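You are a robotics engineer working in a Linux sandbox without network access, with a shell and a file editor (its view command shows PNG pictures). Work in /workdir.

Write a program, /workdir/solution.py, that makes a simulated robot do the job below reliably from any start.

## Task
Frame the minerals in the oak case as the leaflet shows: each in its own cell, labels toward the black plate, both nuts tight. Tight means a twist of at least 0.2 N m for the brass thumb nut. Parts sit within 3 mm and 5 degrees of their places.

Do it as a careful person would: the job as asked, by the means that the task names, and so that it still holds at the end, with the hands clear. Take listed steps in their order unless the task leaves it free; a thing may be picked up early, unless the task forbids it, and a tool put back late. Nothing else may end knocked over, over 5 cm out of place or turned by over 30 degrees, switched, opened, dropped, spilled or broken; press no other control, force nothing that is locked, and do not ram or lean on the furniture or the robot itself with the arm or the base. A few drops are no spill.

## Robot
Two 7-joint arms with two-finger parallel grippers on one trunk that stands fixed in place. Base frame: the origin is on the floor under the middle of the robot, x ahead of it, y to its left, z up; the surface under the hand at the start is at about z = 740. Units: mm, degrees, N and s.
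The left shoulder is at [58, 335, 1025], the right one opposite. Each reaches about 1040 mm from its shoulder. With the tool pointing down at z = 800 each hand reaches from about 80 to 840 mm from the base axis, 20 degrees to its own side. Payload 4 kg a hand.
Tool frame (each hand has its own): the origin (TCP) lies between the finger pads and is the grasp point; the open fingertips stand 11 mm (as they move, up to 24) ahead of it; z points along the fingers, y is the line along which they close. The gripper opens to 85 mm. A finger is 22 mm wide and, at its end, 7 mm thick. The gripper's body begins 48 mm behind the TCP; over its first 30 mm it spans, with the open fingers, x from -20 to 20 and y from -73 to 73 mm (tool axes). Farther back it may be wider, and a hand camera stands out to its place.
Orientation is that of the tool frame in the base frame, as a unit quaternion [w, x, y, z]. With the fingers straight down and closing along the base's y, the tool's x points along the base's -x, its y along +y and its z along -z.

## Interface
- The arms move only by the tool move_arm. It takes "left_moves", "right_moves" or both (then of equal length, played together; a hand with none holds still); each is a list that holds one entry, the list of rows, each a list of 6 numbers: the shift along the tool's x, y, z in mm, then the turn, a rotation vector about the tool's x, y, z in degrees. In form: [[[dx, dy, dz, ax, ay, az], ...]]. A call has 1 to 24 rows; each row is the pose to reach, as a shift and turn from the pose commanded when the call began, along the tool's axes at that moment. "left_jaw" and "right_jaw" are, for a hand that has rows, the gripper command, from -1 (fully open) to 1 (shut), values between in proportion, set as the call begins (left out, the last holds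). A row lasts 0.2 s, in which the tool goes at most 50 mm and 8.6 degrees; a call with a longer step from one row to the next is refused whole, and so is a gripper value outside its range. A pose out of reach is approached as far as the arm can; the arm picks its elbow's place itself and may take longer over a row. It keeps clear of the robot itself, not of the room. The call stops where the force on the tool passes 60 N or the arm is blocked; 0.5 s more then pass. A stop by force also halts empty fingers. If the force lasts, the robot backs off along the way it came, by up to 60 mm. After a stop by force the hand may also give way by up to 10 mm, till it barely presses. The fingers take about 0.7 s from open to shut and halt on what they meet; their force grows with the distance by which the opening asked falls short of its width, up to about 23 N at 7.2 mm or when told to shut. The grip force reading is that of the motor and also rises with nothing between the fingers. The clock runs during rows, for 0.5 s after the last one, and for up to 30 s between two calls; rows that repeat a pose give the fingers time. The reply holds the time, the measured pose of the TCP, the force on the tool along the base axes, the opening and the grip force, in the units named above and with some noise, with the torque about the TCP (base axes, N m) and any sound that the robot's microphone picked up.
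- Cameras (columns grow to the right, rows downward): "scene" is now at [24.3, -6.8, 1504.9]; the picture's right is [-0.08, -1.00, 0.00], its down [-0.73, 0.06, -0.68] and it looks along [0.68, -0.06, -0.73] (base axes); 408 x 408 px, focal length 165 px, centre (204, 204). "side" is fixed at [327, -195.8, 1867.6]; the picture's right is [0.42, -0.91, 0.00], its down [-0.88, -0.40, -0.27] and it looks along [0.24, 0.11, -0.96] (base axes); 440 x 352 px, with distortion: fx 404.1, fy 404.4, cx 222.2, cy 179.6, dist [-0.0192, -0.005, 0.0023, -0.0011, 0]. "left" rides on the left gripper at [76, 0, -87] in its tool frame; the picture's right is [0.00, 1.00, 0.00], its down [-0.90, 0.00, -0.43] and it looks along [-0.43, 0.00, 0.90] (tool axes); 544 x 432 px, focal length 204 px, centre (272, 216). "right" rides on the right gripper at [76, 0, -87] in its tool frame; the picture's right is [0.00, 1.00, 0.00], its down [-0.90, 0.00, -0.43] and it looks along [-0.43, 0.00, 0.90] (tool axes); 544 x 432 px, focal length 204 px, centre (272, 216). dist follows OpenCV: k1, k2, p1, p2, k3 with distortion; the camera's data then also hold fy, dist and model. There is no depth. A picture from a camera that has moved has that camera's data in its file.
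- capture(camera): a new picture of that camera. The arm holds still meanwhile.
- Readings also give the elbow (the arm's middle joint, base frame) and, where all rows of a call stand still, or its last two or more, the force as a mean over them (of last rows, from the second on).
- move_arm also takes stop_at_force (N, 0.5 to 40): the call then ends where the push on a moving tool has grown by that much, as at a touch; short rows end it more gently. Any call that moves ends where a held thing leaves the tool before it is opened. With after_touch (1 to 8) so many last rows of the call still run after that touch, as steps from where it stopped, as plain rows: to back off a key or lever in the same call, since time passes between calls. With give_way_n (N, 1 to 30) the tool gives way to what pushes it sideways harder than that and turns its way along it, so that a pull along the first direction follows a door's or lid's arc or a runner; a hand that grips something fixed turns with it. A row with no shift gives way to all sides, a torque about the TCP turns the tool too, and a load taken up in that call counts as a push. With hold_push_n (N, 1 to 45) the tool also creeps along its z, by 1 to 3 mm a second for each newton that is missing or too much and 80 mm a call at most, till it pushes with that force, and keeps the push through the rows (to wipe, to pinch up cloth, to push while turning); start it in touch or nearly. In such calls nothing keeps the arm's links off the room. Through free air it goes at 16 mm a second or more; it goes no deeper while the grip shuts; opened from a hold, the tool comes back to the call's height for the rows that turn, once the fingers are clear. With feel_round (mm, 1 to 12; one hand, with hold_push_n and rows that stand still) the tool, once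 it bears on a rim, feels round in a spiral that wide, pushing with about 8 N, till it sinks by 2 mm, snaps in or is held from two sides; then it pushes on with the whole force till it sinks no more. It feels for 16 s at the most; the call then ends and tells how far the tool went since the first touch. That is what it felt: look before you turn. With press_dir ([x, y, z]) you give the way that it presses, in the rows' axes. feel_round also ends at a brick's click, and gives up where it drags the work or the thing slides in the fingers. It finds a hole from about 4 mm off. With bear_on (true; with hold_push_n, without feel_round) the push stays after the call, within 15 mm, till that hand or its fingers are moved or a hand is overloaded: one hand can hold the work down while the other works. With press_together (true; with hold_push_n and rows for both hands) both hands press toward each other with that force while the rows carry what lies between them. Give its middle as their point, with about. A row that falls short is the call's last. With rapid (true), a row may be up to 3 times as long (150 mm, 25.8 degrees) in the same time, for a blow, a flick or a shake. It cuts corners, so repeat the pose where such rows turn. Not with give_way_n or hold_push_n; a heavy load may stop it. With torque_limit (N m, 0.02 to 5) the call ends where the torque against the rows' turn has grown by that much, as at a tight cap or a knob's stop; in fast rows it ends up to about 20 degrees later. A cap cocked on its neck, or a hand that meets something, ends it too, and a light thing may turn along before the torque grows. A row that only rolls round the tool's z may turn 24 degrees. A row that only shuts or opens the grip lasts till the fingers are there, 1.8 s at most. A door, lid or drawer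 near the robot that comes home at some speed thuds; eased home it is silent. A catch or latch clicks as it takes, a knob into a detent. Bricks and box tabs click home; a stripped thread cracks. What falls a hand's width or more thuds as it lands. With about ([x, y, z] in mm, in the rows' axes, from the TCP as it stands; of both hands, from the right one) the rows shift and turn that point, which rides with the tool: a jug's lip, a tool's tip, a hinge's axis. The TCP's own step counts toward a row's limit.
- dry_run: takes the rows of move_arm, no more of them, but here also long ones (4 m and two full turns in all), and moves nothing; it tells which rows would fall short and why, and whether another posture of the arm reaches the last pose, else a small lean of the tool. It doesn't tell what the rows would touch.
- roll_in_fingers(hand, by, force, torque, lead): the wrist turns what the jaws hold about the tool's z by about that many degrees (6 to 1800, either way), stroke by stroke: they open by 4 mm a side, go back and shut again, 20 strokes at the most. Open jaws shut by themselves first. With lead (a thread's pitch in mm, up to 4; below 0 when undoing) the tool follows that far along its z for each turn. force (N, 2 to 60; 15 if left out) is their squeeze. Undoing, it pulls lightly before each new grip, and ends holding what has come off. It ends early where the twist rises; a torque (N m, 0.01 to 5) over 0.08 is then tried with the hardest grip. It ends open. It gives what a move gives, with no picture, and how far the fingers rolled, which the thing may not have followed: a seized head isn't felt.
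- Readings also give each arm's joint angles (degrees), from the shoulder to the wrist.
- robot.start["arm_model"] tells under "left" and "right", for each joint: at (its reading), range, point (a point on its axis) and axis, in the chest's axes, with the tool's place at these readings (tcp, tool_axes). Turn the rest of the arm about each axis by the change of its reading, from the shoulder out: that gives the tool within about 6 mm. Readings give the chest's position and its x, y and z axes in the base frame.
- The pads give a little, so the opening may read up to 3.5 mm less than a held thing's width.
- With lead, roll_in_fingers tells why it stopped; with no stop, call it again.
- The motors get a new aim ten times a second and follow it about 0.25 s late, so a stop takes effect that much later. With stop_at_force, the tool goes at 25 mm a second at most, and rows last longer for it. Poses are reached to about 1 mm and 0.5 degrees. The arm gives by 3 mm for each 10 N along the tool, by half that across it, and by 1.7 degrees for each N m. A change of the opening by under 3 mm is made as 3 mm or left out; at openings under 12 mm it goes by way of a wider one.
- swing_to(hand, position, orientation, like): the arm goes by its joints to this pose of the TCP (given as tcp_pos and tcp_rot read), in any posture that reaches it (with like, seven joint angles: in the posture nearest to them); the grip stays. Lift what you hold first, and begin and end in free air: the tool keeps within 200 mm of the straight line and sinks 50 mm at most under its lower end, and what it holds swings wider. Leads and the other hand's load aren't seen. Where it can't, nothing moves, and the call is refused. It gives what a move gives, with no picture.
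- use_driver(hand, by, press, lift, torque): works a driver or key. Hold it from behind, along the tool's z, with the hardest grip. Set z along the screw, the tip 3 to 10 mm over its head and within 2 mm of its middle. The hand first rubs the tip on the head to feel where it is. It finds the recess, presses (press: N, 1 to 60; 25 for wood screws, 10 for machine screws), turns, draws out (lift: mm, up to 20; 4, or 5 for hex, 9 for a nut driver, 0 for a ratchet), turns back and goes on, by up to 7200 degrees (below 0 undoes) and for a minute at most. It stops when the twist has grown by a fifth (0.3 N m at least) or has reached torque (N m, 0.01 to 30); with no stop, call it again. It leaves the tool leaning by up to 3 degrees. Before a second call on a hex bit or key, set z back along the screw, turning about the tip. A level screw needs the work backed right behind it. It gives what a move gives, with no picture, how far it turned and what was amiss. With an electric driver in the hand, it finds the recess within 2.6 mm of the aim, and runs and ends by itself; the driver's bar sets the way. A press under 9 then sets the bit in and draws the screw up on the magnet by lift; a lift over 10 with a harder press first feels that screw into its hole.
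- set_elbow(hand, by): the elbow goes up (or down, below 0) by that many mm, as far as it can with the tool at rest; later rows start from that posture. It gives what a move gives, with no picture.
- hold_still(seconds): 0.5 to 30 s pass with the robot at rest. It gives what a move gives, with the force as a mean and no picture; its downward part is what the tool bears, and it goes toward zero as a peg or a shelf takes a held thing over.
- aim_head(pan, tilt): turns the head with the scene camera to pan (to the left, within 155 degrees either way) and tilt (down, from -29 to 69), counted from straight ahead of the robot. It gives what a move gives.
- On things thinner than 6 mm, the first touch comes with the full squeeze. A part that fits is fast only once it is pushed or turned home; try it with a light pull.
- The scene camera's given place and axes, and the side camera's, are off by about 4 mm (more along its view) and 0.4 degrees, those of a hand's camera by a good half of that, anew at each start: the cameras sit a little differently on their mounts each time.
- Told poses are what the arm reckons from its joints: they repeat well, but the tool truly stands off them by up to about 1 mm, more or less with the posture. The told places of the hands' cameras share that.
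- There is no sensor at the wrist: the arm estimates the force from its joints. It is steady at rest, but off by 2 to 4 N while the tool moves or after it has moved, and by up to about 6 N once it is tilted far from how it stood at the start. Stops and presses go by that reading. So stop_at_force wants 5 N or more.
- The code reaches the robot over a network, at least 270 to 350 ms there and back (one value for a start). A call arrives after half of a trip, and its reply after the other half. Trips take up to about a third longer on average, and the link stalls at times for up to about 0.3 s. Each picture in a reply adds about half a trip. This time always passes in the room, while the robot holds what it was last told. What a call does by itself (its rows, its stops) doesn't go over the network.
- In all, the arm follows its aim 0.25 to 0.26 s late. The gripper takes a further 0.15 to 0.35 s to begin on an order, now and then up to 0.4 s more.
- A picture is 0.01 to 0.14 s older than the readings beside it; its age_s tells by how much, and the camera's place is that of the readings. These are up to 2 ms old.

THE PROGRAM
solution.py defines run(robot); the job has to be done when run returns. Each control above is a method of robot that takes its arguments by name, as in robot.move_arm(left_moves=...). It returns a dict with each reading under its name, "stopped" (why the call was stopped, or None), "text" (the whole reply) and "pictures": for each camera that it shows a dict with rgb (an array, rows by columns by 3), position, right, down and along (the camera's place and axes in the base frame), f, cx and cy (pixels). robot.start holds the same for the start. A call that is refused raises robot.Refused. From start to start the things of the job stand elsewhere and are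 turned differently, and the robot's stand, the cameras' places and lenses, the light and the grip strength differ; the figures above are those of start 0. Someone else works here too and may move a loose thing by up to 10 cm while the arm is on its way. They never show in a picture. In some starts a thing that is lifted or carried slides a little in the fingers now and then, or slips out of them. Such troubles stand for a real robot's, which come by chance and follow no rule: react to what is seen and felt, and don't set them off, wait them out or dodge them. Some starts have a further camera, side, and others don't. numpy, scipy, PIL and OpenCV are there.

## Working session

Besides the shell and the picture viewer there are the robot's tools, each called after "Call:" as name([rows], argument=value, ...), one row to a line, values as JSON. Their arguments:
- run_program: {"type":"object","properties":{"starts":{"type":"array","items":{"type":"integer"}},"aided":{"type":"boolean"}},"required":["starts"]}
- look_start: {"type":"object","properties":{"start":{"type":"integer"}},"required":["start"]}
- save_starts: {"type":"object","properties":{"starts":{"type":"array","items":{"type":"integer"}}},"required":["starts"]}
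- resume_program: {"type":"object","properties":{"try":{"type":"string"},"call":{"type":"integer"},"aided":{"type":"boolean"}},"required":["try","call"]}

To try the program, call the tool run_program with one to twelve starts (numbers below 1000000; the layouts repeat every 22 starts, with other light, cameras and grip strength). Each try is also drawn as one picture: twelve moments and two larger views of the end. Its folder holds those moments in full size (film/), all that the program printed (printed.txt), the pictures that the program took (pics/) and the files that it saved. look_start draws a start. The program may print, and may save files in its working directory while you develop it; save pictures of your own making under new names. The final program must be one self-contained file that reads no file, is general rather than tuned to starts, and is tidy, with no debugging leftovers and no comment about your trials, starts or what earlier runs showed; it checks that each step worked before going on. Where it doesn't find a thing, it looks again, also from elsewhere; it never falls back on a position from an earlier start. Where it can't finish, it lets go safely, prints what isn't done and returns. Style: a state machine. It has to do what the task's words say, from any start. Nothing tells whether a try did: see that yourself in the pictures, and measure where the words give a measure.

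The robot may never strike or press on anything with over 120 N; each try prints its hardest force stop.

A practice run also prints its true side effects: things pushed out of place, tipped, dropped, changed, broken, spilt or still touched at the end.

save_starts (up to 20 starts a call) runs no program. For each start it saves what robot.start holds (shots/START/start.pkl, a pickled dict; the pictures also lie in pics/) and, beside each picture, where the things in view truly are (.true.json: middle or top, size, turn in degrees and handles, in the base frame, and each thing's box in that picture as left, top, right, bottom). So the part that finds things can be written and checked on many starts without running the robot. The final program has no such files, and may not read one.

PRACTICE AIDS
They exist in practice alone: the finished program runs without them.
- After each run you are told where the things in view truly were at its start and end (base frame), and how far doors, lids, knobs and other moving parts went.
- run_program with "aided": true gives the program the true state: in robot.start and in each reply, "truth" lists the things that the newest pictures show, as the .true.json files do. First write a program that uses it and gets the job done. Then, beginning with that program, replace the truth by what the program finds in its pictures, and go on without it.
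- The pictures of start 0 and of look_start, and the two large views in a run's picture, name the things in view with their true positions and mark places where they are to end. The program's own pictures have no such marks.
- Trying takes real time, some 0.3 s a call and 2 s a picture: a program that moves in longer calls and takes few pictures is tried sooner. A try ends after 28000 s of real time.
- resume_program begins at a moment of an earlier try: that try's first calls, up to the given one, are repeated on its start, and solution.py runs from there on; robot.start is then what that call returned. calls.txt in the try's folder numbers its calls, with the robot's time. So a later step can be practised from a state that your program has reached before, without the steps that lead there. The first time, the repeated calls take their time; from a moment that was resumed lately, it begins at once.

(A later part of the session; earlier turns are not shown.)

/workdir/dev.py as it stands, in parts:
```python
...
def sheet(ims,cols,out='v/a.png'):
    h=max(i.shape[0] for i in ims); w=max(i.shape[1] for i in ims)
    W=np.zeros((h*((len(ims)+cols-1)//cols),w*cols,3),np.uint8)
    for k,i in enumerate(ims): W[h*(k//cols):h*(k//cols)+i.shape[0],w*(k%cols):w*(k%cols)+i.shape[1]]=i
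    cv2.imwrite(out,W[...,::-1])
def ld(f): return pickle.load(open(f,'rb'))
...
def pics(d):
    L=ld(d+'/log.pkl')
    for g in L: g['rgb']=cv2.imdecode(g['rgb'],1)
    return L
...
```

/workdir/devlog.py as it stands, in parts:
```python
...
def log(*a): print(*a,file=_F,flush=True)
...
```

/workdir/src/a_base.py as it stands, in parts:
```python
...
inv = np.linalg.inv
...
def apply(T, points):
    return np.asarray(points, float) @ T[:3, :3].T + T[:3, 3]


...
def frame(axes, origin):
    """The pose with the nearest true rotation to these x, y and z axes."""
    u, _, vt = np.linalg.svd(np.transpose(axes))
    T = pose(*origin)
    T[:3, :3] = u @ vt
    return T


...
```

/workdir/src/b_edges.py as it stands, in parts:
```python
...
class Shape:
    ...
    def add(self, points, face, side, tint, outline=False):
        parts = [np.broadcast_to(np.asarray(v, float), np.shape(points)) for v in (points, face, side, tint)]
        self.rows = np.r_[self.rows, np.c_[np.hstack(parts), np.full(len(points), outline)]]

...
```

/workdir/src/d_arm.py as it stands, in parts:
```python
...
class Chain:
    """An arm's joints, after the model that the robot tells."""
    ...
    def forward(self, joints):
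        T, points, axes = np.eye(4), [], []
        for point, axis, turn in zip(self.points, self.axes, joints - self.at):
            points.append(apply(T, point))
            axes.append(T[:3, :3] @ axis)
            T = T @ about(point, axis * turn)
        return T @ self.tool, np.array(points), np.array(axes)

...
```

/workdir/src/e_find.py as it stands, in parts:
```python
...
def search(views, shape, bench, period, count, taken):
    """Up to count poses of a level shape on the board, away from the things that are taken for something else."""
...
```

```bash
cd /workdir && cp -r src old/src_044 && cat build.py devlog.py ed.py tseek.py tjob.py; cat lg.py story.py
```

```text
"""build.py [final] [stop=N] [from=RUNDIR:CALL]"""
import sys,glob,re,pickle,base64
opt=dict(a.split('=') if '=' in a else (a,1) for a in sys.argv[1:])
s=''.join(open(f).read() for f in sorted(glob.glob('src/*.py')))
if 'final' not in opt:
    states='survey calibrate find_parts choose approach grasp carry recover align insert start_nut tighten set_aside release verify withdraw set_in draw_out lift seek approach_fallen push hand_over tick_off'.split()
    states+=[x for x in re.findall(r'return self\.(\w+)$',s,re.M) if x not in states and f'def {x}(self):' in s and x!='report']
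    st=None
    if 'from' in opt:
        d,n=opt['from'].split(':'); s0,K=pickle.load(open(d+'/kept.pkl','rb')); st=base64.b64encode(pickle.dumps({**K[int(n)],'start':s0}))
    s+=f'\nSTATES={sorted(set(states))}\nSTOP={opt.get("stop",0)}\nSTATE={st!r}\nDROP={opt.get("drop","{}")}\nLAY={opt.get("lay","{}")}\nLIMIT={opt.get("limit",3300)}\nSKIP={opt.get("skip","()")}\n'+open('devlog.py').read()
import symtable,builtins
def undefined(s):
    top=symtable.symtable(s,'s','exec'); known={x.get_name() for x in top.get_symbols() if x.is_assigned() or x.is_imported() or x.is_namespace()}|set(dir(builtins))|{'JOB'}; out=set(); used=set()
    def walk(t):
        for x in t.get_symbols():
            if x.is_referenced() and x.is_global():
                used.add(x.get_name())
                if x.get_name() not in known: out.add((t.get_name(),x.get_name()))
        for c in t.get_children(): walk(c)
    walk(top)
    attrs=set(re.findall(r'self\.(\w+)',s)); defined=set(re.findall(r'def (\w+)',s))|{a for l in s.split('\n') if re.search(r'[^=<>!]= ',l) for a in re.findall(r'self\.(\w+)',l.rsplit(' = ',1)[0])}|{'grip','place'}
    print('undefined',out,attrs-defined,'unused',known-used-set(dir(builtins))-{'run','JOB'},{d for d in re.findall(r'    def (\w+)',s) if len(re.findall(r'\b'+d+r'\b',s))<2}-{'__getattr__'})
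undefined(s)
compile(s,'s','exec'); open('solution.py','w').write(s); print(len(s.split('\n')),'lines')


# ---- development logging ----
import pickle, time, traceback, sys, base64
np.set_printoptions(suppress=True, precision=2, linewidth=220)
PICS=[]; _F=open('log.txt','w'); _T0=time.time()
def log(*a): print(*a,file=_F,flush=True)
class Spy:
    def __init__(s, robot, n=0): s.r=robot; s.start=robot.start; s.Refused=robot.Refused; s.n=n; s.last=robot.start
    def __getattr__(s, name):
        f=getattr(s.r,name)
        def g(**kw):
            try: rep=f(**kw)
            except s.Refused as e: log('  REFUSED',name,e,{k:v for k,v in kw.items() if 'moves' not in k}); raise
            s.n+=1; s.last=rep
            if name!='capture':
                side=kw.get('hand') or ('left' if 'left_moves' in kw else 'right'); fr=sys._getframe(1); who=[]
                while fr and len(who)<3:
                    if fr.f_code.co_name not in('play','move','shift','run','state','traced','try_swing'): who.append(fr.f_code.co_name)
                    if fr.f_code.co_name=='traced': break
                    fr=fr.f_back
                w,x,y,z=rep[side+'_tcp_rot']; rot=(Rotation.from_quat([x,y,z,w])*Rotation.from_matrix(DOWN[:3,:3])).as_rotvec(degrees=True)
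                extra=[l[:110] for l in rep['text'].split('\n') if l.startswith(('sound','fingers rolled')) or l.split(':')[0] not in rep]
                log(f'  #{s.n}','<'.join(who),side[0],rep['time'],np.array(rep[side+'_tcp_pos']),rot.round(1),'F',np.array(rep[side+'_ft_force']),'w',rep[side+'_gripper_width'],rep[side+'_finger_force'],np.array(rep[side+'_joint angles']).round().astype(int),(rep['stopped'] or '').replace('the force on the tool changed by as much as was asked','TOUCH').split('; the commanded')[0][:110],extra or '')
            return rep
        return g
_look=Arm.look
def look(a):
    v=_look(a); v.id=len(PICS)
    PICS.append(dict(tag=JOB.tag,side=a.side,rgb=v.rgb.astype(np.uint8),tool=v.tool,mount=inv(v.tool)@v.camera,joints=a.joints,w=a.opening,n=a.robot.n,fits=[],truth=a.robot.last.get('truth'),f=v.f))
    return v
Arm.look=look
NAMES={id(globals()[n]):n for n in('CASE','TILE','LABEL','FRONT','NUT','LONG_DIVIDER','SHORT_DIVIDER','LYING_LONG','LYING_SHORT','TUMBLED_TILE','TUMBLED_NUT')}
_fit=fit
def fit(views,shape,T,spread,reaches=(5,3,1.5),blockers=(),centre=(0,0,0)):
    Q,sh=_fit(views,shape,T,spread,reaches,blockers,centre); who=sys._getframe(1).f_code.co_name
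    if who not in('search','<listcomp>','best_fit','search_case','locate','<genexpr>'): note(who,views,shape,T,Q,sh,blockers)
    return Q,sh
_best=best_fit
def best_fit(views,shape,T,spread,reaches=(5,3,1.5),blockers=()):
    Q,sh=_best(views,shape,T,spread,reaches,blockers)
    if len(views)==1 and shape is not CASE: note('best',views,shape,T,Q,sh,blockers)
    return Q,sh
def true(g,Q):
    T=[t for t in g['truth'] or [] if JOB.part.name.split()[-1][:4] in t['name'] and JOB.part.name[:4] in t['name']]
    if not T: return ''
    t=min(T,key=lambda t:norm(t['centre']-Q[:3,3])); return f" TRUE tilt {t.get('tilt')} foot {t['foot_top_z'][0]-755:.0f} yaw {wrap(t['yaw']+90-yaw_of(Q),90):.0f}"
def note(who,views,shape,T,Q,sh,blockers):
    v=views[-1]; PICS[v.id]['fits'].append((NAMES[id(shape)],T,Q,sh,list(blockers),who)); more=''
    if JOB.held is not None and shape is JOB.part.kind.shape: more=f'inhand {six(JOB.plan.grip.hand@inv(v.tool)@Q)} seat {six(inv(JOB.case@JOB.seat)@Q)}'+true(PICS[v.id],Q)
    else: more=f'at {six(Q)[[0,1,2,5]]}'
    log(f'    pic{v.id} {who} {NAMES[id(shape)]} share {sh:.2f} n {Match(v,shape,Q,1.5,blockers).expected} d {six(inv(T)@Q)} {more}')
_loc=locate
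def locate(views,shapes,spot,bench,obs):
    r=sorted(_loc(views,shapes,spot,bench,obs),key=lambda e:-e.merit); T=[t for v in views for t in PICS[v.id]['truth'] or [] if JOB.part.name.split()[-1][:4] in t['name'] and JOB.part.name[:4] in t['name']]
    PICS[views[0].id]['locate']=(spot,obs,[(m,sh,Q,NAMES[id(s)]) for m,sh,Q,s in r[:6]],JOB.other_parts())
    for m,sh,Q,s in r[:2]:
        more=''
        if T:
            c=apply(Q,(0,0,T[0]['size'][2]/2)); t=min(T,key=lambda t:norm(t['centre']-c)); more=f"TRUE err {c-t['centre']} tilt {t.get('tilt')}"
        log(f'    pic{views[0].id} locate {NAMES[id(s)]} merit {m:.0f} share {sh:.2f} at {(inv(JOB.case)@Q)[:3,3].round()} lean {lean_of(Q):.0f} {more}')
    for m,sh,Q,s in r[:1]:
        for v in views: PICS[v.id]['fits'].append((NAMES[id(s)],Q,Q,sh,list(obs),'locate'))
    return r
_cal=calibrate
def calibrate(arms,views,shape,T):
    r=_cal(arms,views,shape,T); log('    cal',six(r),*[a.faults for a in arms],round(agreement(views,shape,r),2))
    for v in views: PICS[v.id].update(told=(PICS[v.id]['tool'],PICS[v.id]['mount']),tool=v.tool,mount=inv(v.tool)@v.camera)
    return r
def trace(name):
    f=getattr(Job,name)
    def traced(self):
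        self.tag=f'{name} {self.part.name if self.part else ""}'; log(f'{self.tag} [{time.time()-_T0:.0f}s]')
        if name=='choose': keep(self)
        if name=='choose' and time.time()-_T0>LIMIT: raise Stuck('dev time limit')
        r=f(self)
        if name in('choose','hand_over','draw_out') and r.__name__ in('approach','approach_fallen','carry'):
            H=self.plan.grip.hand; log(f'  PLAN {self.part.name} {self.arm.side} aside {self.errand.name} w {self.plan.grip.width}/{self.plan.grip.opening} cost {self.plan.cost:.1f} tip {apply(H,(0,0,fingertip(self.plan.grip.width)))} pitch {np.degrees(np.arcsin(H[2,0])):.0f} tilt {gap(pose(),self.plan.grip.tilt)[1]:.0f} lean {lean_of(self.plan.pick@DOWN):.0f}>{lean_of(self.plan.put@DOWN):.0f} to {six(inv(self.case)@self.plan.place).round()} yaw pick {yaw_of(self.plan.pick):.0f} put {yaw_of(self.plan.place@H):.0f} slack {self.arm.chain.slack(self.plan.pick):.0f} {self.arm.chain.slack(self.plan.place@H):.0f}')
        if name=='find_parts': log('  case',six(self.case)[[0,1,2,5]],*[f'\n    {p.name} {None if not p.seen else six(p.pose)[[0,1,5]]}' for p in self.parts if not p.done])
        return r
    traced.__name__=name; setattr(Job,name,traced)
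for _n in STATES: trace(_n)
def keep(j):
    st=dict(n=j.robot.n,board=j.board,case=j.case,feet=(j.surroundings,j.stands),area=j.bench,lost=j.lost_at,mounts=[(a.mount,a.faults,a.chain.__dict__) for a in j.arms],parts=[(p.pose,p.done,p.seen) for p in j.parts])
    KEPT[j.robot.n]=st
KEPT={}
_play=Arm.play; RNG=np.random.default_rng()
def play(a,rows,opening=None,**o):
    j=JOB; i=j.parts.index(j.part) if j.part else -1
    if i in LAY and j.held is not None and j.tag.startswith('carry'):
        x,y,z,yaw,roll=LAY.pop(i); a.move(a.chain.within_reach(raised(a.tool,70)),step=15); T=j.case@pose(x,y,z,rz=yaw)@pose(ry=roll)
        T=max([T@pose(rz=t)@inv(j.held) for t in j.part.kind.turns],key=lambda T:min(30,a.chain.slack(T))-gap(T,a.tool)[1]/30)
        a.go(a.chain.within_reach(raised(T,max(0,110-z)))); a.move(T,step=12,stop_at_force=8); log('  DROP lay')
        a.jaws(a.opening+30); _play(a,np.zeros((3,6))); a.move(backed(a.tool,45),step=12); a.jaws(0); return
    if DROP.get(i) and j.held is not None and j.tag.startswith('carry') and j.errand is Errand.FIT:
        far=norm((a.tool[:3,:3]@np.asarray(rows[-1][:3]))[:2])>45; f=DROP[i][0]
        if (f<0)!=far:
            del DROP[i][0]; k=max(1,min(len(rows)-1,int(abs(f)*(len(rows)-2*far)))); _play(a,rows[:k]); log('  DROP',f)
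            _play(a,[six(inv(pose(*rows[k-1]))@pose(*r)) for r in rows[k:k+3]],a.opening+14); _play(a,np.zeros((2,6))); _play(a,np.zeros((5,6)),0); return
    _play(a,rows,opening,**o)
Arm.play=play
def verdict(robot):
    T=robot.r.capture(camera='scene').get('truth')
    if not T: return
    c=next(t for t in T if 'case' in t['name']); C=pose(*c['centre'][:2],749,rz=c['yaw']+90); bad=[]
    for p in parts_in_order():
        G_=C@p.goal; U=[t for t in T if p.name.split()[-1][:4] in t['name'] and p.name[:4] in t['name']]
        if not U: bad.append(p.name+' unseen'); continue
        t=min(U,key=lambda t:norm(t['centre']-G_[:3,3])); e=norm(np.r_[t['centre'][:2],t['foot_top_z'][0]]-G_[:3,3]); y=wrap(t['yaw']+90-yaw_of(G_),360 if p.kind is SPECIMEN else 180)*(p.kind is not THUMB_NUT)
        if e>2.9 or abs(y)>4 or t['tilt']>4: bad.append(f'{p.name} {e:.0f}mm {y:.0f}deg')
    s='VERDICT '+('OK' if not bad else 'BAD '+', '.join(bad[:4])); print(s); log(s)
def run(robot):
    global JOB
    st=pickle.loads(base64.b64decode(STATE)) if STATE else None
    robot=Spy(robot,st['n'] if st else 0)
    if st:
        now=robot.hold_still(seconds=.5) if 0 else robot.r.hold_still(seconds=.5); robot.n+=1
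        robot.start={**st['start'],**{k:v for k,v in now.items() if k not in('pictures','chest axes','chest position')}}
    JOB=Job(robot); JOB.tag=''
    global DROP,LAY,SKIP,STOP
    h=int(round(robot.start['pictures']['scene']['position'][2]*10))
    DROP,LAY,SKIP,STOP=[v[h%len(v)] if isinstance(v,list) else v for v in(DROP,LAY,SKIP,STOP)]
    if isinstance(DROP,int): DROP={int(i):[-RNG.uniform(.3,1) if RNG.random()<.2 else RNG.uniform(.1,1)] for i in RNG.choice(15,DROP,replace=False,p=np.array([1.5]+[1]*11+[1.5,1.5,1.5])/17)}
    DROP={i:[(RNG.uniform(*f) if isinstance(f,tuple) else f) for f in (fs if isinstance(fs,list) else [fs])] for i,fs in DROP.items()}
    if SKIP:
        fp=JOB.find_parts
        def find():
            r=fp()
            for i in SKIP:
                p=JOB.parts[i]
                if not p.done: p.done=True; p.goal=inv(JOB.case)@(p.pose if p.pose is not None else pose())
            return r
        JOB.find_parts=find
    if st:
        for a,(t,m,c) in zip(JOB.arms,st['mounts']): a.mount,a.faults=t,m; a.chain.__dict__.update(c)
        JOB.board,JOB.case,(JOB.surroundings,JOB.stands),JOB.bench=st['board'],st['case'],st['feet'],st['area']
        JOB.lost_at=st['lost']
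        for p,(P,d,sn) in zip(JOB.parts,st['parts']): p.pose,p.done,p.seen=P,d,sn
        first=JOB.survey
        def once(): del JOB.survey; return JOB.choose
        JOB.survey=once
    if STOP:
        choose=JOB.choose
        JOB.choose=lambda: JOB.withdraw if sum(p.done for p in JOB.parts)>=STOP else choose()
    try: JOB.run()
    except Exception: log(traceback.format_exc()); print(traceback.format_exc()[-1500:])
    finally:
        try: verdict(robot)
        except Exception as e: print('no verdict',repr(e)[:80])
        for p in PICS: p['rgb']=cv2.imencode('.jpg',p['rgb'],[cv2.IMWRITE_JPEG_QUALITY,97,cv2.IMWRITE_JPEG_SAMPLING_FACTOR,cv2.IMWRITE_JPEG_SAMPLING_FACTOR_444])[1]
        pickle.dump(PICS,open('log.pkl','wb'))
        s0={k:v for k,v in robot.start.items() if k in('arm_model','chest axes','chest position')}
        s0['pictures']={k:{q:w for q,w in v.items() if q!='rgb'} for k,v in robot.start['pictures'].items()}
        pickle.dump((s0,KEPT),open('kept.pkl','wb'))
        print(f'calls {robot.n}, pictures {len(PICS)}, {time.time()-_T0:.0f} s real, tries',[p.tries for p in JOB.parts],'surveys',JOB.surveys)
def sub(f,a,b):
    s=open(f).read(); assert s.count(a)==1,(f,a,s.count(a)); open(f,'w').write(s.replace(a,b))
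def between(f,a,b,new):
    s=open(f).read(); i=s.index(a); j=s.index(b,i); open(f,'w').write(s[:i]+new+s[j:])
A,B,C,D,E,F,G=['src/'+n+'.py' for n in 'a_base b_edges c_parts d_arm e_find f_plan g_job'.split()]

T_='src/e_tumbled.py'
"""tseek.py NAME RUN... : locate again on the logged seeks"""
from tjob import *
name=sys.argv[1]
for run in sys.argv[2:]:
    run,_,only=run.partition(':'); L=pics('runs/'+run)
    for i,g in enumerate(L):
        if 'locate' not in g or not re.search(name,g['tag']) or only and i not in eval(only+','): continue
        pn=g['tag'].split(' ',1)[1]; kind=next(p.kind for p in parts_in_order() if p.name==pn)
        V=[logview(h) for h in L[i:i+5]]; spot,obs=g['locate'][:2]; t0=time.time(); r=sorted(locate(V,kind.tumbled,spot,at_height(obs[1][0],spot[2]),obs),key=lambda e:-e.merit)
        T=[t for h in L[i:i+5] for t in h['truth'] if pn.split()[-1][:4] in t['name'] and pn[:4] in t['name']]; c=(0,0,T[0]['size'][2]/2)
        if not r: print(run,i,'nothing'); continue
        def f(e):
            p=apply(e[2],c); t=min(T,key=lambda t:norm(t['centre']-p)); return f"{e[0]:.0f}/{e[1]:.2f} e{norm(p-t['centre']):.1f} {lean_of(e[2]):.0f}/{t.get('tilt')}"
        print(run,i,pn[:5],' | '.join(map(f,r[:1]+[e for e in r if e[2][:3,2]@r[0][2][:3,2]<.5][:1]+[e for e in r if gap(e[2],r[0][2])[0]>35][:1])),f'{time.time()-t0:.0f}s',flush=True)
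"""offline Job from truth"""
exec(open('dev.py').read())
for _f in ('f_plan.py','g_job.py'): exec(compile(open('src/'+_f).read(),_f,'exec'))
from truth import truth
import sys,time,types,re
def mkjob(s,done=0):
    T=truth(s); j=Job(types.SimpleNamespace(start=ld(f'shots/{s}/start.pkl')))
    get=lambda n:[pose(t['centre'][0],t['centre'][1],749,rz=t['yaw']+90) for t in T if t['name'].startswith(n)]
    j.case=j.bench=get('oak spec')[0]
    P=get('long')+sorted(get('short'),key=lambda P:P[1,3])+[get(n.split()[0])[0] for n in STONES]+get('glazed')+sorted(get('brass'),key=lambda P:P[0,3])
    for i,(p,Q) in enumerate(zip(j.parts,P)): p.pose,p.seen,p.done=Q,True,i<done
    j.surroundings=[(j.bench,LEAFLET)]+[(j.bench,[b]) for b in BESIDE_BOARD]; j.stands=[(p.pose,[b]) for p in j.parts[:4] for b in FEET[p.kind.shape]]
    return j
def restore(run,n=None):
    s0,K=ld(f'runs/{run}/kept.pkl'); st=K[n or max(K)]; j=mkjob(0); j.case,j.board,j.bench=st['case'],st['board'],st['area']; j.surroundings,j.stands=st['feet']
    for a,m in zip(j.arms,st['mounts']): a.chain.__dict__.update(m[2])
    for p,(P,dn,sn) in zip(j.parts,st['parts']): p.pose,p.done,p.seen=P,dn,sn
    j.part=next(p for p in j.parts if not p.done); return j
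def d(j,pl):
    C=j.case; H=pl.grip.hand; tipp=apply(H,(0,0,fingertip(pl.grip.width)))
    pitch=np.degrees(np.arcsin(H[2,0])); turn=yaw_of(pl.place@H)-yaw_of(C)
    sl=min(pl.arm.chain.slack(pl.pick),pl.arm.chain.slack(raised(pl.put,60)))
    return f"{pl.arm.side[0].upper()}{turn:.0f}/{pitch:.0f}"+(f"y{tipp[1]:.0f}" if abs(tipp[1])>1 else '')+(f't{abs(np.degrees(pl.grip.tilt[0,2])):.0f}' if abs(pl.grip.tilt[0,2])>.01 else '')+(f"s{sl:.0f}" if sl<30 else '')
def first(j): return next((o for o in j.errands() if o[1]),(None,None))
if __name__=='__main__':
  for s in (eval(sys.argv[1]) if sys.argv[1:] else range(22)):
    j=mkjob(s); out=[]; t0=time.time()
    for p in j.parts:
        j.part=p
        for k in range(3):
            e,pl=first(j)
            if pl is None: out.append('NONE'); break
            if e is Errand.FIT: out.append(d(j,pl)); break
            out.append(f'[{e.name} {d(j,pl)} {apply(inv(j.case),pl.place[:3,3])[:2].round().astype(int)}]'); p.pose=pl.place
        p.done=True
    print(s,' '.join(out).replace('-0','0'),round(time.time()-t0,1),flush=True)
"""lg.py RUN [from-regex] [n] : compact log"""
import sys,re
L=open(f'runs/{sys.argv[1]}/log.txt').read().split('\n')
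a=0
if len(sys.argv)>2:
    pat=sys.argv[2]; k=1
    if '@' in pat: pat,k=pat.split('@'); k=int(k)
    a=[i for i,l in enumerate(L) if re.search(pat,l)][k-1]
n=int(sys.argv[3]) if len(sys.argv)>3 else 60
only=sys.argv[4] if len(sys.argv)>4 else None
for l in L[a:a+n]:
    if only and not re.search(only,l): continue
    l=re.sub(r'\[\s*(-?\d+\s+){6}-?\d+\]','',l)
    l=re.sub(r'(\d\.\d)\d',r'\1',l) if 'share' not in l else re.sub(r'(?<!share )(?<![\d.])(-?\d+\.\d)\d',r'\1',l)
    l=re.sub(r'\s+',' ',l).replace('[ ','[').replace(' ]',']').replace('. ',' ').replace('.]',']').replace('-0 ','0 ').replace('-0]','0]')
    print(l[:230])
"""story.py RUN : the recoveries in short"""
import sys,re
for run in sys.argv[1:]:
    print('==',run); prev=''; st=[]
    for l in open(f'runs/{run}/log.txt'):
        l=re.sub(r'\s+',' ',l).replace('[ ','[').replace(' ]',']').replace('. ',' ').replace('.]',']').strip(); o=None
        m=re.match(r'([a-z_]+) .*\[(\d+)s\]$',l)
        if m:
            if m[1] in('recover','survey','seek','draw_out','unscrew','push','hand_over','tick_off'): print(m[1].replace('tick_off','OK'),end='\n' if m[1]=='tick_off' else ' ')
        elif l.startswith('PLAN'):
            g=re.match(r'PLAN (.*) (l|r)\w+ aside (\w+) w (\S+) .*lean (\S+) to \[(\S+ \S+)',l); print(('' if g[3]=='FIT' else '\n  ')+f'<{g[1][:5]} {g[2]} {g[3]}'+('' if g[3]=='FIT' else f' w{g[4]} lean {g[5]} to {g[6]}')+'>',end=' ')
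        elif ' locate ' in l and ' locate ' not in prev:
            g=re.search(r'pic(\d+) locate (\S+) merit (\S+) share (\S+) at (\[.*?\]) lean (\S+)(?: TRUE err \[(.*?)\] tilt (\S+))?',l)
            e=g[7] and round(sum(float(x)**2 for x in g[7].split())**.5); print(f'(p{g[1]} m{g[3]}/{g[4]} {g[5]} lean {g[6]}; err {e} tilt {g[8]})',end=' ')
        elif 'DROP' in l: print('DROP',end=' ')
        elif 'left the tool' in l: print('LEFT',end=' ')
        elif 'REFUSED' in l or 'blocked' in l or 'passed 60' in l: print('!!',l[:40],end=' ')
        prev=l
    print()
```

```bash
cd /workdir && ls runs | tail -15; cat dev.py; python story.py $(ls runs | grep -E '^044.*(215|216)') | tail -n 40 | cut -c1-400 | grep -n -i -E "==|glaz"; cat /tmp/outD.txt
```

```text
043_start209
043_start210
043_start211
044_start200
044_start211
044_start212
044_start213
044_start214
044_start215
044_start216
044_start217
044_start218
044_start219
044_start220
044_start221
import pickle,glob,json,os
from PIL import Image
for _f in ('a_base.py','b_edges.py','c_parts.py','d_arm.py','e_find.py','e_tumbled.py'):
    if os.path.exists('src/'+_f): exec(compile(open('src/'+_f).read(),_f,'exec'))
campose=camera_pose
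a=np.radians(25.48)
NOM=np.eye(4); NOM[:3,:3]=np.c_[[0,1,0],[-np.cos(a),0,-np.sin(a)],[-np.sin(a),0,np.cos(a)]]
NOMS={'left':pose(75.2,.7,-88.1)@NOM,'right':pose(75.0,.4,-87.0)@NOM}
def mkview(p,side,w=85.1,fix=np.zeros(6)):
    v=View(p,lambda:(campose(p)@inv(NOMS[side]),campose(p)@pose(*fix)),w); v.side=side; return v
def logview(g,mount=None):
    v=View(dict(rgb=g['rgb'],f=204.3,cx=272,cy=216),lambda:(g['tool'],g['tool']@(g['mount'] if mount is None else mount)),g['w']); v.side=g['side']; return v
def loadpic(f):
    p=json.load(open(f[:-4]+'.json')); p['rgb']=np.array(Image.open(f).convert('RGB')); return p
def draw(view,items,s=3,crop=None):
    im=cv2.resize(view.rgb,None,fx=s,fy=s,interpolation=cv2.INTER_CUBIC).clip(0,255).astype(np.uint8)
    for m,T in items:
        if not len(m.points): continue
        r=m.misses(T); uv=view.project(apply(T,m.points))
        for q,e in zip(uv,r):
            cv2.circle(im,tuple(np.round(((q+.5)*s-.5)*8).astype(int)),8,(0,255,0) if abs(e)<.7 else (255,0,0),-1,cv2.LINE_AA,3)
    if crop: im=im[crop[1]*s:crop[3]*s,crop[0]*s:crop[2]*s]
    return im
def sheet(ims,cols,out='v/a.png'):
    h=max(i.shape[0] for i in ims); w=max(i.shape[1] for i in ims)
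    W=np.zeros((h*((len(ims)+cols-1)//cols),w*cols,3),np.uint8)
    for k,i in enumerate(ims): W[h*(k//cols):h*(k//cols)+i.shape[0],w*(k%cols):w*(k%cols)+i.shape[1]]=i
    cv2.imwrite(out,W[...,::-1])
def ld(f): return pickle.load(open(f,'rb'))
np.set_printoptions(suppress=True,precision=2,linewidth=200)
def pics(d):
    L=ld(d+'/log.pkl')
    for g in L: g['rgb']=cv2.imdecode(g['rgb'],1)
    return L
def show(d,ids,cols=2,s=2,crop=None,fits=True):
    L=pics(d); ims=[]
    for i in ids:
        g=L[i]; v=logview(g); it=[(Match(v,globals()[n],Q,1.5,b),Q) for n,T,Q,sh,b,who in g['fits']] if fits else []
        im=np.ascontiguousarray(draw(v,it,s,crop)); cv2.putText(im,f"{i} {g['tag']}",(5,20),0,.7,(255,255,0),2); ims.append(im)
    sheet(ims,cols)
1:== 044_start215
15:<glaze r FIT> DROP recover survey seek (p111 m18/0.49 [80 -148 140] lean 72; err 147 tilt 19) survey seek 
16:== 044_start216
29:<glaze r FIT> DROP recover survey seek 
```

```bash
cd /workdir && cat > t.py <<'E'
from tjob import *
ims=[]
for r in('044_start215','044_start216'):
    L=pics('runs/'+r); print(len(L),[t for t in L[-1]['truth'] if 'glaz' in t['name']])
    ims+=[L[i]['rgb'] for i in(-5,-3,-2)]
sheet(ims,3)
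E
python t.py; python lg.py 044_start215 'PLAN glazed' 22;  python lg.py 044_start216 'PLAN glazed' 22
```

```text
129 [{'name': 'glazed oak front', 'centre': [636.0, -357.0, 780.0], 'size': [296.0, 148.0, 14.0], 'yaw': 31.0, 'tilt': 19, 'foot_top_z': [749.0, 810.0]}]
111 [{'name': 'glazed oak front', 'centre': [537.0, -405.0, 764.0], 'size': [296.0, 148.0, 14.0], 'yaw': 8.0, 'tilt': 6, 'foot_top_z': [749.0, 779.0]}]
 PLAN glazed front right aside FIT w 14/30 cost 2.0 tip [-67 0 8.7] pitch 20 tilt 0 lean 20>20 to [0 0 46 0 0 0] yaw pick -1 put 89 slack 262 256
approach glazed front [1177s]
 #396 swing<approach r 869.4 [632.1 -397.1 904.9] [-0.3 -20 -1.5] F [-1.1 -0.8 2.2] w 28.4 0.1 
 #397 jaws<approach r 871.3 [631.9 -397.1 905.4] [-0.3 -20.2 -1.5] F [-0.6 -0.7 2.3] w 31.2 0.0 
 pic101 best FRONT share 0.95 n 470 d [-0.2 0.2 0 0 0 -0.0] at [638.1 -464.6 748.7 88.4]
 #399 approach r 873.8 [631.5 -398.1 820.4] [-0.2 -20 -1.5] F [-0.3 -0.7 2.9] w 31.2 0.0 
 pic102 approach FRONT share 0.84 n 415 d [-0.0 0.3 0 0 0 0.0] at [637.8 -464.6 748.7 88.5]
grasp glazed front [1184s]
 #401 take_hold<grasp r 876.9 [631.4 -397 780.8] [-0.2 -19.9 -1.5] F [-0.5 0.6 2.6] w 31.2 0.0 
 #402 jaws<take_hold<grasp r 879.1 [631.5 -397.2 781.1] [-0.2 -20 -1.4] F [-0.3 0.2 2.7] w 14.0 23.6 
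lift glazed front [1188s]
 #403 lift r 881.1 [631.5 -397 805.9] [-0.2 -19.9 -1.5] F [0.3 -0.1 -0.8] w 14.0 23.6 
carry glazed front [1191s]
 #404 carry r 882.7 [631.6 -397.2 865.4] [-0.2 -19.9 -1.5] F [-0.6 0.2 -2.7] w 14.0 23.6 
 #405 carry r 884.3 [602.9 -328.6 871.6] [3.2 -19.7 20.9] F [-1 -0.9 -0.2] w 14.0 23.6 
 DROP 0.942823216159024
 #406 carry r 885.7 [594 -306.1 875.1] [4.8 -19.5 28.2] F [-1.3 -0.7 0.3] w 27.6 0.1 
 #407 carry r 886.9 [593.8 -306.2 874.8] [4.8 -19.5 28.2] F [-1.6 -0.8 0.3] w 27.6 0.0 
 #408 carry r 889.2 [593.9 -306.3 874.8] [4.9 -19.5 28.6] F [-1 -1.2 -0.3] w 0.0 20.1 
 #409 keep_elbow_up<carry r 890.3 [593.8 -306.3 874.8] [4.9 -19.5 28.6] F [-1.4 -1.2 -0.3] w 0.0 19.3 
 #410 carry r 892.3 [555.4 -215.5 884.8] [10.1 -18.4 58.2] F [-0.5 -1.1 -0.9] w 0.0 19.7 
 #411 keep_elbow_up<carry r 893.7 [555.9 -215.5 884.8] [10.1 -18.4 58.1] F [0 -1.2 1.9] w 0.0 19.9 
 PLAN glazed front right aside FIT w 14/30 cost 2.0 tip [-67 0 8.7] pitch 20 tilt 0 lean 20>20 to [0 0 46 0 0 0] yaw pick -10 put 80 slack 358 321
approach glazed front [1104s]
 #370 swing<approach r 837.3 [533.4 -399.1 905.5] [-1.8 -19.7 -9.8] F [1.1 2.4 -0.5] w 30.5 0.0 
 #371 jaws<approach r 839.2 [533.4 -399.2 905.7] [-1.8 -19.8 -9.7] F [0.9 2.7 -0.6] w 30.5 0.1 
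 pic96 best FRONT share 0.96 n 480 d [-0.1 -0.0 0 0 0 -0.0] at [530.0 -466.3 749.0 80.0]
 #373 approach r 842.0 [533.5 -398.2 821.6] [-1.4 -20.1 -9.8] F [0 1.7 -0.9] w 30.5 0.0 
 pic97 approach FRONT share 0.88 n 422 d [-0.0 0 0 0 0 -0.0] at [530.0 -466.3 749.0 80]
grasp glazed front [1113s]
 #375 take_hold<grasp r 845.4 [533.6 -398.5 781.2] [-1.5 -20.1 -10.3] F [0.5 1.9 0] w 30.5 0.0 
 #376 jaws<take_hold<grasp r 848.2 [533.8 -398.8 781.4] [-1.5 -20.1 -10.3] F [1.9 2.9 0] w 14.0 28.5 
lift glazed front [1119s]
 #377 lift r 850.3 [533.5 -398.6 806.4] [-1.5 -19.8 -10.4] F [0 -0.7 -3.4] w 14.0 29.2 
carry glazed front [1121s]
 #378 carry r 852.0 [533.5 -399 865.5] [-1.5 -19.8 -10.4] F [1.5 1.3 -2.4] w 14.0 29.1 
 #379 carry r 853.2 [527.6 -375.3 868.1] [-0.2 -20 -2.8] F [0.9 -0.4 -2.9] w 14.0 28.7 
 DROP 0.2426595369235125
 #380 carry r 854.7 [509.8 -303.2 875.5] [3.5 -19.9 19.6] F [0.8 2 -1.8] w 28.3 0.1 
 #381 carry r 856.0 [510.2 -303.6 875.4] [3.6 -19.9 19.4] F [-0.1 1.7 -1.9] w 28.3 0.0 
 #382 carry r 858.3 [510.2 -303.6 875.5] [3.6 -19.9 19.6] F [-0.2 1.8 -1.9] w 0.0 23.9 
 #383 keep_elbow_up<carry r 859.5 [510.2 -303.6 875.5] [3.6 -19.9 19.4] F [-0.2 1.9 -1.9] w 0.0 23.2 
 #384 carry r 861.6 [486.4 -208.5 886.2] [8.6 -18.7 49.3] F [0.3 0 0.3] w 0.0 23.8 
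 #385 keep_elbow_up<carry r 863.2 [486.7 -208.7 886.5] [8.6 -18.8 49.2] F [-1 0.3 -0.5] w 0.0 23.4 
```

View /workdir/v/a.png

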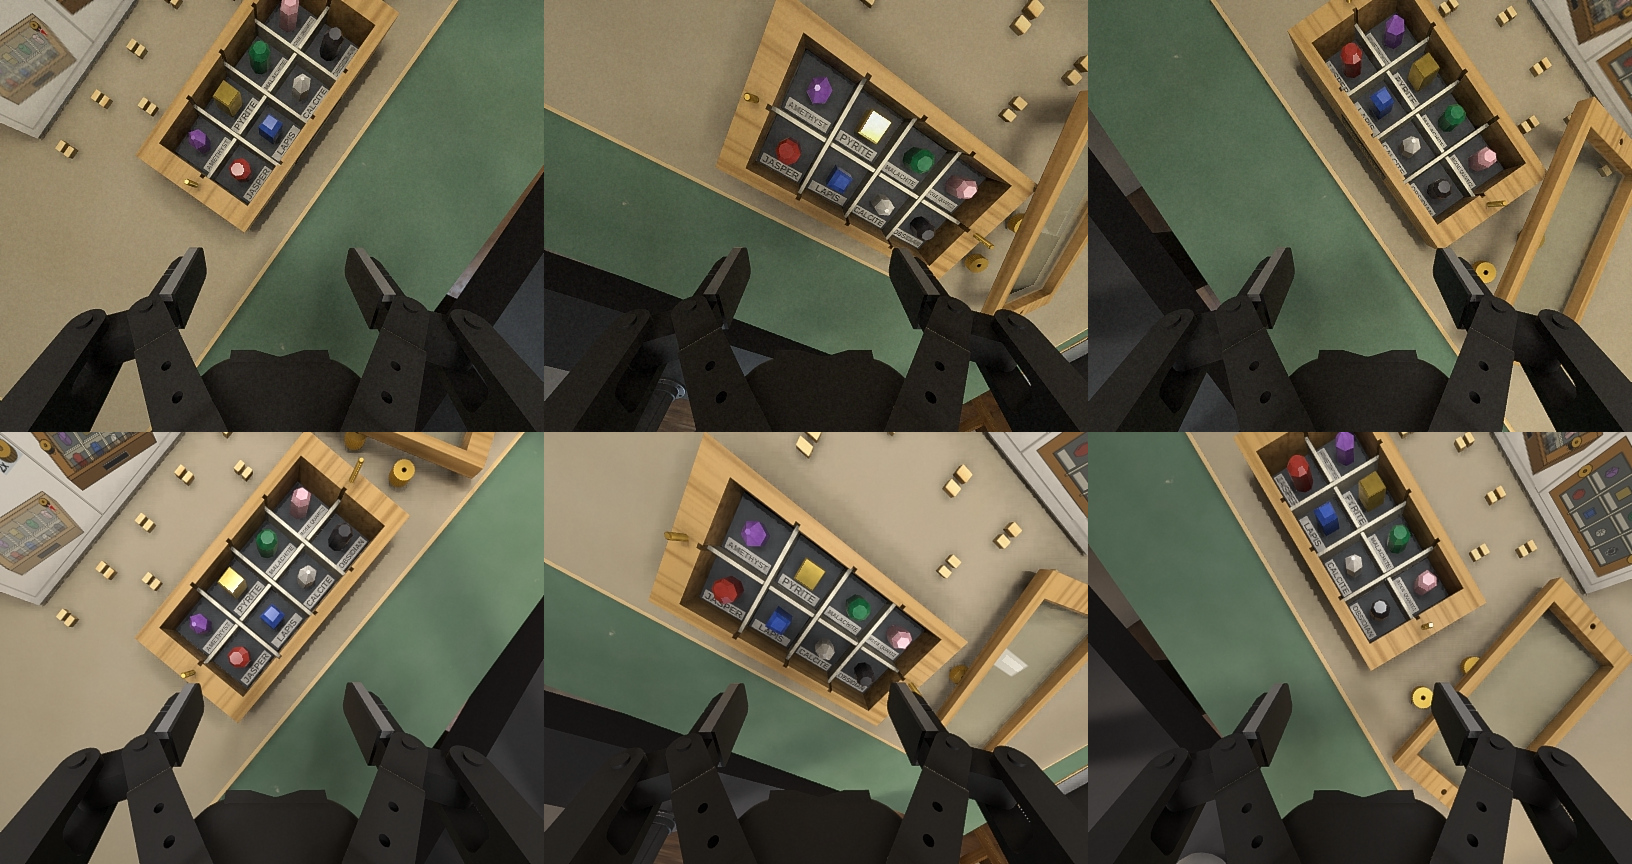

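```bash
cd /workdir && grep -h "left the tool" runs/*/log.txt | sed -E 's/\[[^]]*\]//g' | awk '{$1="";print}' | cut -c1-110 | sort | head -70; grep -n "blocked" runs/*/log.txt | cut -d: -f1 | uniq -c
```

```text
 carry l 1210.7 F w 0.0 27.1 stopped in row 4 (left hand): the held thing left the tool
 carry l 1371.8 F w 0.0 30.7 stopped in row 4 (left hand): the held thing left the tool
 carry l 1506.7 F w 0.0 31.1 stopped in row 4 (left hand): the held thing left the tool
 carry l 1734.5 F w 0.0 26.3 stopped in row 6 (left hand): the held thing left the tool
 carry l 1814.1 F w 0.0 24.8 stopped in row 3 (left hand): the held thing left the tool
 carry l 402.6 F w 0.0 17.6 stopped in row 4 (left hand): the held thing left the tool
 carry l 546.3 F w 0.0 31.7 stopped in row 6 (left hand): the held thing left the tool
 carry l 565.0 F w 0.0 17.8 stopped in row 4 (left hand): the held thing left the tool
 carry l 588.5 F w 0.0 18.1 stopped in row 9 (left hand): the held thing left the tool
 carry l 696.5 F w 0.0 30.4 stopped in row 6 (left hand): the held thing left the tool
 carry l 752.5 F w 0.0 22.3 stopped in row 4 (left hand): the held thing left the tool
 carry l 755.8 F w 0.0 18.3 stopped in row 4 (left hand): the held thing left the tool
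 carry r 1044.0 F w 0.0 19.3 stopped in row 4 (right hand): the held thing left the tool
 carry r 1059.0 F w 0.0 25.3 stopped in row 1 (right hand): the held thing left the tool
 carry r 1108.4 F w 0.0 21.4 stopped in row 4 (right hand): the held thing left the tool
 carry r 1192.4 F w 0.0 32.2 stopped in row 4 (right hand): the held thing left the tool
 carry r 1607.0 F w 0.0 17.2 stopped in row 4 (right hand): the held thing left the tool
 carry r 172.0 F w 0.0 35.5 stopped in row 4 (right hand): the held thing left the tool
 carry r 1993.6 F w 0.0 27.2 stopped in row 6 (right hand): the held thing left the tool
 carry r 357.3 F w 0.0 27.4 stopped in row 5 (right hand): the held thing left the tool
 carry r 592.8 F w 0.0 20.9 stopped in row 4 (right hand): the held thing left the tool
 carry r 951.8 F w 0.0 24.8 stopped in row 7 (right hand): the held thing left the tool
 lift l 1142.4 F w 0.0 13.1 stopped in row 5 (left hand): the held thing left the tool
 lift l 1307.9 F w 0.0 21.1 stopped in row 5 (left hand): the held thing left the tool
 lift l 227.6 F w 0.0 17.8 stopped in row 6 (left hand): the held thing left the tool
 lift l 362.6 F w 0.0 20.7 stopped in row 4 (left hand): the held thing left the tool
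 lift r 1116.0 F w 0.0 24.1 stopped in row 5 (right hand): the held thing left the tool
 lift r 1185.6 F w 0.0 20.4 stopped in row 5 (right hand): the held thing left the tool
 lift r 185.3 F w 0.0 33.5 stopped in row 5 (right hand): the held thing left the tool
 lift r 578.5 F w 0.0 32.1 stopped in row 4 (right hand): the held thing left the tool
 rise<recover l 182.9 F w 0.0 24.7 stopped in row 1 (left hand): the held thing left the tool
 rise<recover l 331.5 F w 0.0 35.7 stopped in row 1 (left hand): the held thing left the tool
 settle<insert r 249.5 F w 0.0 28.2 stopped in row 8 (right hand): the held thing left the tool
 swing<withdraw l 516.8 F w 0.0 18.2 stopped (left hand): the held thing left the tool; the commanded pose is 
      1 runs/034_start3/log.txt
      1 runs/034_start7/log.txt
      4 runs/037_start3/log.txt
      7 runs/044_start219/log.txt
```

```bash
cd /workdir && n=$(grep -n blocked runs/044_start219/log.txt | head -1 | cut -d: -f1); sed -n "$((n-22)),$((n+8))p" runs/044_start219/log.txt | sed -E 's/ +/ /g' | cut -c1-250
```

```text
 #301 swing<look_round<seek l 895.5 [519.3 236.8 908.8] [-10.1 -23.7 -45. ] F [-0.1 -0.8 -1. ] w 85.2 0.1 [ 0 21 0 115 -37 31 76] 
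 #303 swing<look_round<seek l 900.8 [628.5 118.4 908.6] [ -0. -0.1 -21.1] F [-0.3 1.1 0.4] w 85.2 0.1 [20 47 0 61 0 72 1] 
 #305 swing<look_round<seek l 906.2 [468.4 102.9 909.2] [ 1. -24.7 3.8] F [-0.3 1. 0.1] w 85.2 0.0 [ 41 21 1 116 35 30 -73] 
 #307 swing<look_round<seek l 910.7 [590.2 16.1 909.1] [ 13.9 -22.4 63.2] F [-2.4 1.3 1.3] w 85.2 0.1 [ 43 53 3 53 22 82 -111] 
 pic87 locate TUMBLED_TILE merit 332 share 0.76 at [ 39. 259. 28.] lean 114 TRUE err [-0.72 0.33 0.56] tilt 115
 pic87 locate TUMBLED_TILE merit 327 share 0.75 at [ 39. 259. 28.] lean 114 TRUE err [-0.71 0.29 0.58] tilt 115
choose amethyst [1219s]
 PLAN amethyst left aside RESCUE w 8.0/24 cost 8.2 tip [20.5 0. 4. ] pitch 0 tilt 15 lean 9>65 to [ 45. 465. 15. -39. 0. -176.] yaw pick -53 put 85 slack 135 417
approach_fallen amethyst [1222s]
 #309 swing<stand_off<approach_fallen l 949.1 [632.4 120.4 924. ] [ 9.3 -3.7 -52.8] F [-0.2 0.4 0.8] w 85.2 0.0 [24 44 -1 65 10 68 25] 
 #310 jaws<stand_off<approach_fallen l 952.0 [632.4 120.5 924.2] [ 9.3 -3.7 -52.8] F [-0.1 0.4 0.7] w 23.6 0.0 [24 43 -1 65 10 68 25] 
 #311 stand_off<approach_fallen l 954.0 [632.5 119.6 871.8] [ 8.9 -3.7 -52.5] F [0. 0.2 1.2] w 23.6 0.0 [24 46 -1 70 10 61 23] 
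grasp amethyst [1245s]
 #312 take_hold<grasp l 957.4 [638.9 126.2 817.9] [ 8.9 -3.7 -52.5] F [-2.4 0.9 0.7] w 23.6 0.0 [23 51 0 72 11 54 23] 
 #313 jaws<take_hold<grasp l 959.8 [639.2 126. 819.4] [ 9.2 -3.8 -52.5] F [-3.1 1.1 3.9] w 8.8 23.7 [23 50 0 72 11 54 23] 
lift amethyst [1249s]
 #314 lift l 961.7 [639.9 125.7 843. ] [ 8.9 -3.7 -52.5] F [-0.4 0.1 0.1] w 8.4 24.0 [23 49 -1 70 11 57 24] 
carry amethyst [1251s]
 #315 carry l 963.5 [639.4 125.9 906.5] [ 8.9 -3.7 -52.5] F [ 0.1 -0.9 -0.6] w 8.4 23.5 [23 45 -1 66 10 66 25] 
 #316 carry l 964.6 [638.8 125.4 923.2] [ 8.9 -3.6 -52.5] F [-1.4 1.2 -0.2] w 8.4 24.2 [23 44 -1 64 10 68 25] 
 #317 go<carry l 966.6 [638.8 169.5 916.3] [ -4.2 -14.5 -28.4] F [-0.1 -0.7 -1. ] w 8.4 23.8 [11 36 -3 82 -3 47 17] 
 #318 go<carry l 968.7 [638.9 212.8 908.2] [-17.3 -24. -3.6] F [ 0.9 0. -0.7] w 8.4 23.6 [ -5 32 -12 99 -22 26 18] 
 #319 go<carry l 970.9 [630.2 180.5 954. ] [-28.5 -34.8 7.8] F [ -6.2 -13.6 -22.4] w 8.0 24.0 [-23 31 -38 111 -40 5 27] stopped in row 5 (left hand): the arm was blocked (upper arm on something outside) 
 REFUSED swing_to it found no way there; nothing moved {'hand': 'left', 'position': [636.6246307264992, 344.9932998185355, 884.7880920267261], 'orientation': [np.float64(0.3954060214885317), np.float64(0.6233030945023738), np.float64(0.56814770842600
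 #320 swing<go<carry l 976.2 [ 647.5 209.9 1099.2] [-14.3 -66.1 -14.9] F [-0.3 -2.4 -1.9] w 8.0 23.7 [-45 25 -64 119 -15 -20 33] stopped in row 1 (left hand): the arm was blocked (upper arm on something outside) 
 #321 swing<go<carry l 979.0 [ 661.2 252. 1045.8] [-21.1 -57.6 11.2] F [ 3.4 -10.2 -6.2] w 8.0 23.5 [-38 27 -53 119 -26 -20 18] stopped (left hand): the arm was blocked (upper arm on something outside) 
 #322 carry l 982.0 [ 660.9 289.9 1044.8] [-17.8 -60.4 12.2] F [-0.4 -3.9 -1.1] w 8.0 23.4 [-40 27 -52 121 -22 -24 16] stopped in row 1 (left hand): the arm was blocked (upper arm on something outside) 
set_aside amethyst [1280s]
 #323 set_aside l 984.0 [ 657.7 296. 1036.9] [-17. -60.5 14.3] F [-2.2 0.7 -2.3] w 8.0 24.0 [-39 27 -51 122 -23 -26 15] stopped in row 4 (left hand): the arm was blocked (upper arm on something outside) 
 #324 set_aside l 986.5 [ 656.3 315.2 1027.3] [-15.6 -61. 17.1] F [-1.6 0.2 -1.8] w 8.0 24.5 [-39 28 -49 124 -24 -30 14] stopped in row 4 (left hand): the arm was blocked (upper arm on something outside) 
release amethyst [1286s]
```

```bash
cd /workdir && cat > t.py <<'E'
from tjob import *
rows=[]
for run in sorted(glob.glob('runs/04[0-4]*'))+['runs/034_start3','runs/034_start7','runs/037_start3']:
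    try: s0,K=ld(run+'/kept.pkl'); st=K[max(K)]
    except Exception: continue
    ch={s[0]:Chain(s0['arm_model'][s],frame(s0['chest axes'],s0['chest position'])) for s in('left','right')}
    B=inv(st['area']) if np.shape(st['area'])==(4,4) else inv(st['case']); plan=''
    for l in open(run+'/log.txt'):
        if 'PLAN' in l: plan=re.search(r'PLAN (.*?) w ',l)[1]
        m=re.match(r'\s+#(\d+) (\S+) (l|r) .*\[\s*((?:-?\d+\s+){6}-?\d+)\](.*)',l)
        if m:
            q=np.array(m[4].split(),float); T,P,_=ch[m[3]].forward(q); e=apply(B,P[3]); w=apply(B,P[5])
            rows.append((run[5:],int(m[1]),m[2],m[3],plan,q,e,w,apply(B,P[1]),'blocked' in m[5],m[5][-45:],P[3]))
for r in rows:
    if r[9]: print(r[0],r[1],r[2],r[5],r[6].round(),r[7].round(),r[8].round(),r[11].round(),r[10])
print()
L=sorted([r for r in rows if r[3]=='l' and not r[9]],key=lambda r:-r[6][1]); seen=set()
for r in L:
    if (r[0],r[4]) in seen: continue
    seen.add((r[0],r[4])); print(r[0],r[1],r[2],r[4],r[5],r[6].round(),r[7].round(),r[8].round())
    if len(seen)>16: break
print()
L=sorted([r for r in rows if not r[9]],key=lambda r:-abs(r[5][2])*np.sin(np.radians(r[5][1]))); seen=set()
for r in L:
    if (r[0],r[4]) in seen: continue
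    seen.add((r[0],r[4])); print(r[0],r[1],r[2],r[3],r[4],r[5],r[6].round())
    if len(seen)>12: break
E
python t.py
```

```text
Traceback (most recent call last):
  File "/workdir/t.py", line 9, in <module>
    if 'PLAN' in l: plan=re.search(r'PLAN (.*?) w ',l)[1]
                         ~~~~~~~~~~~~~~~~~~~~~~~~~~~~~^^^
TypeError: 'NoneType' object is not subscriptable
```

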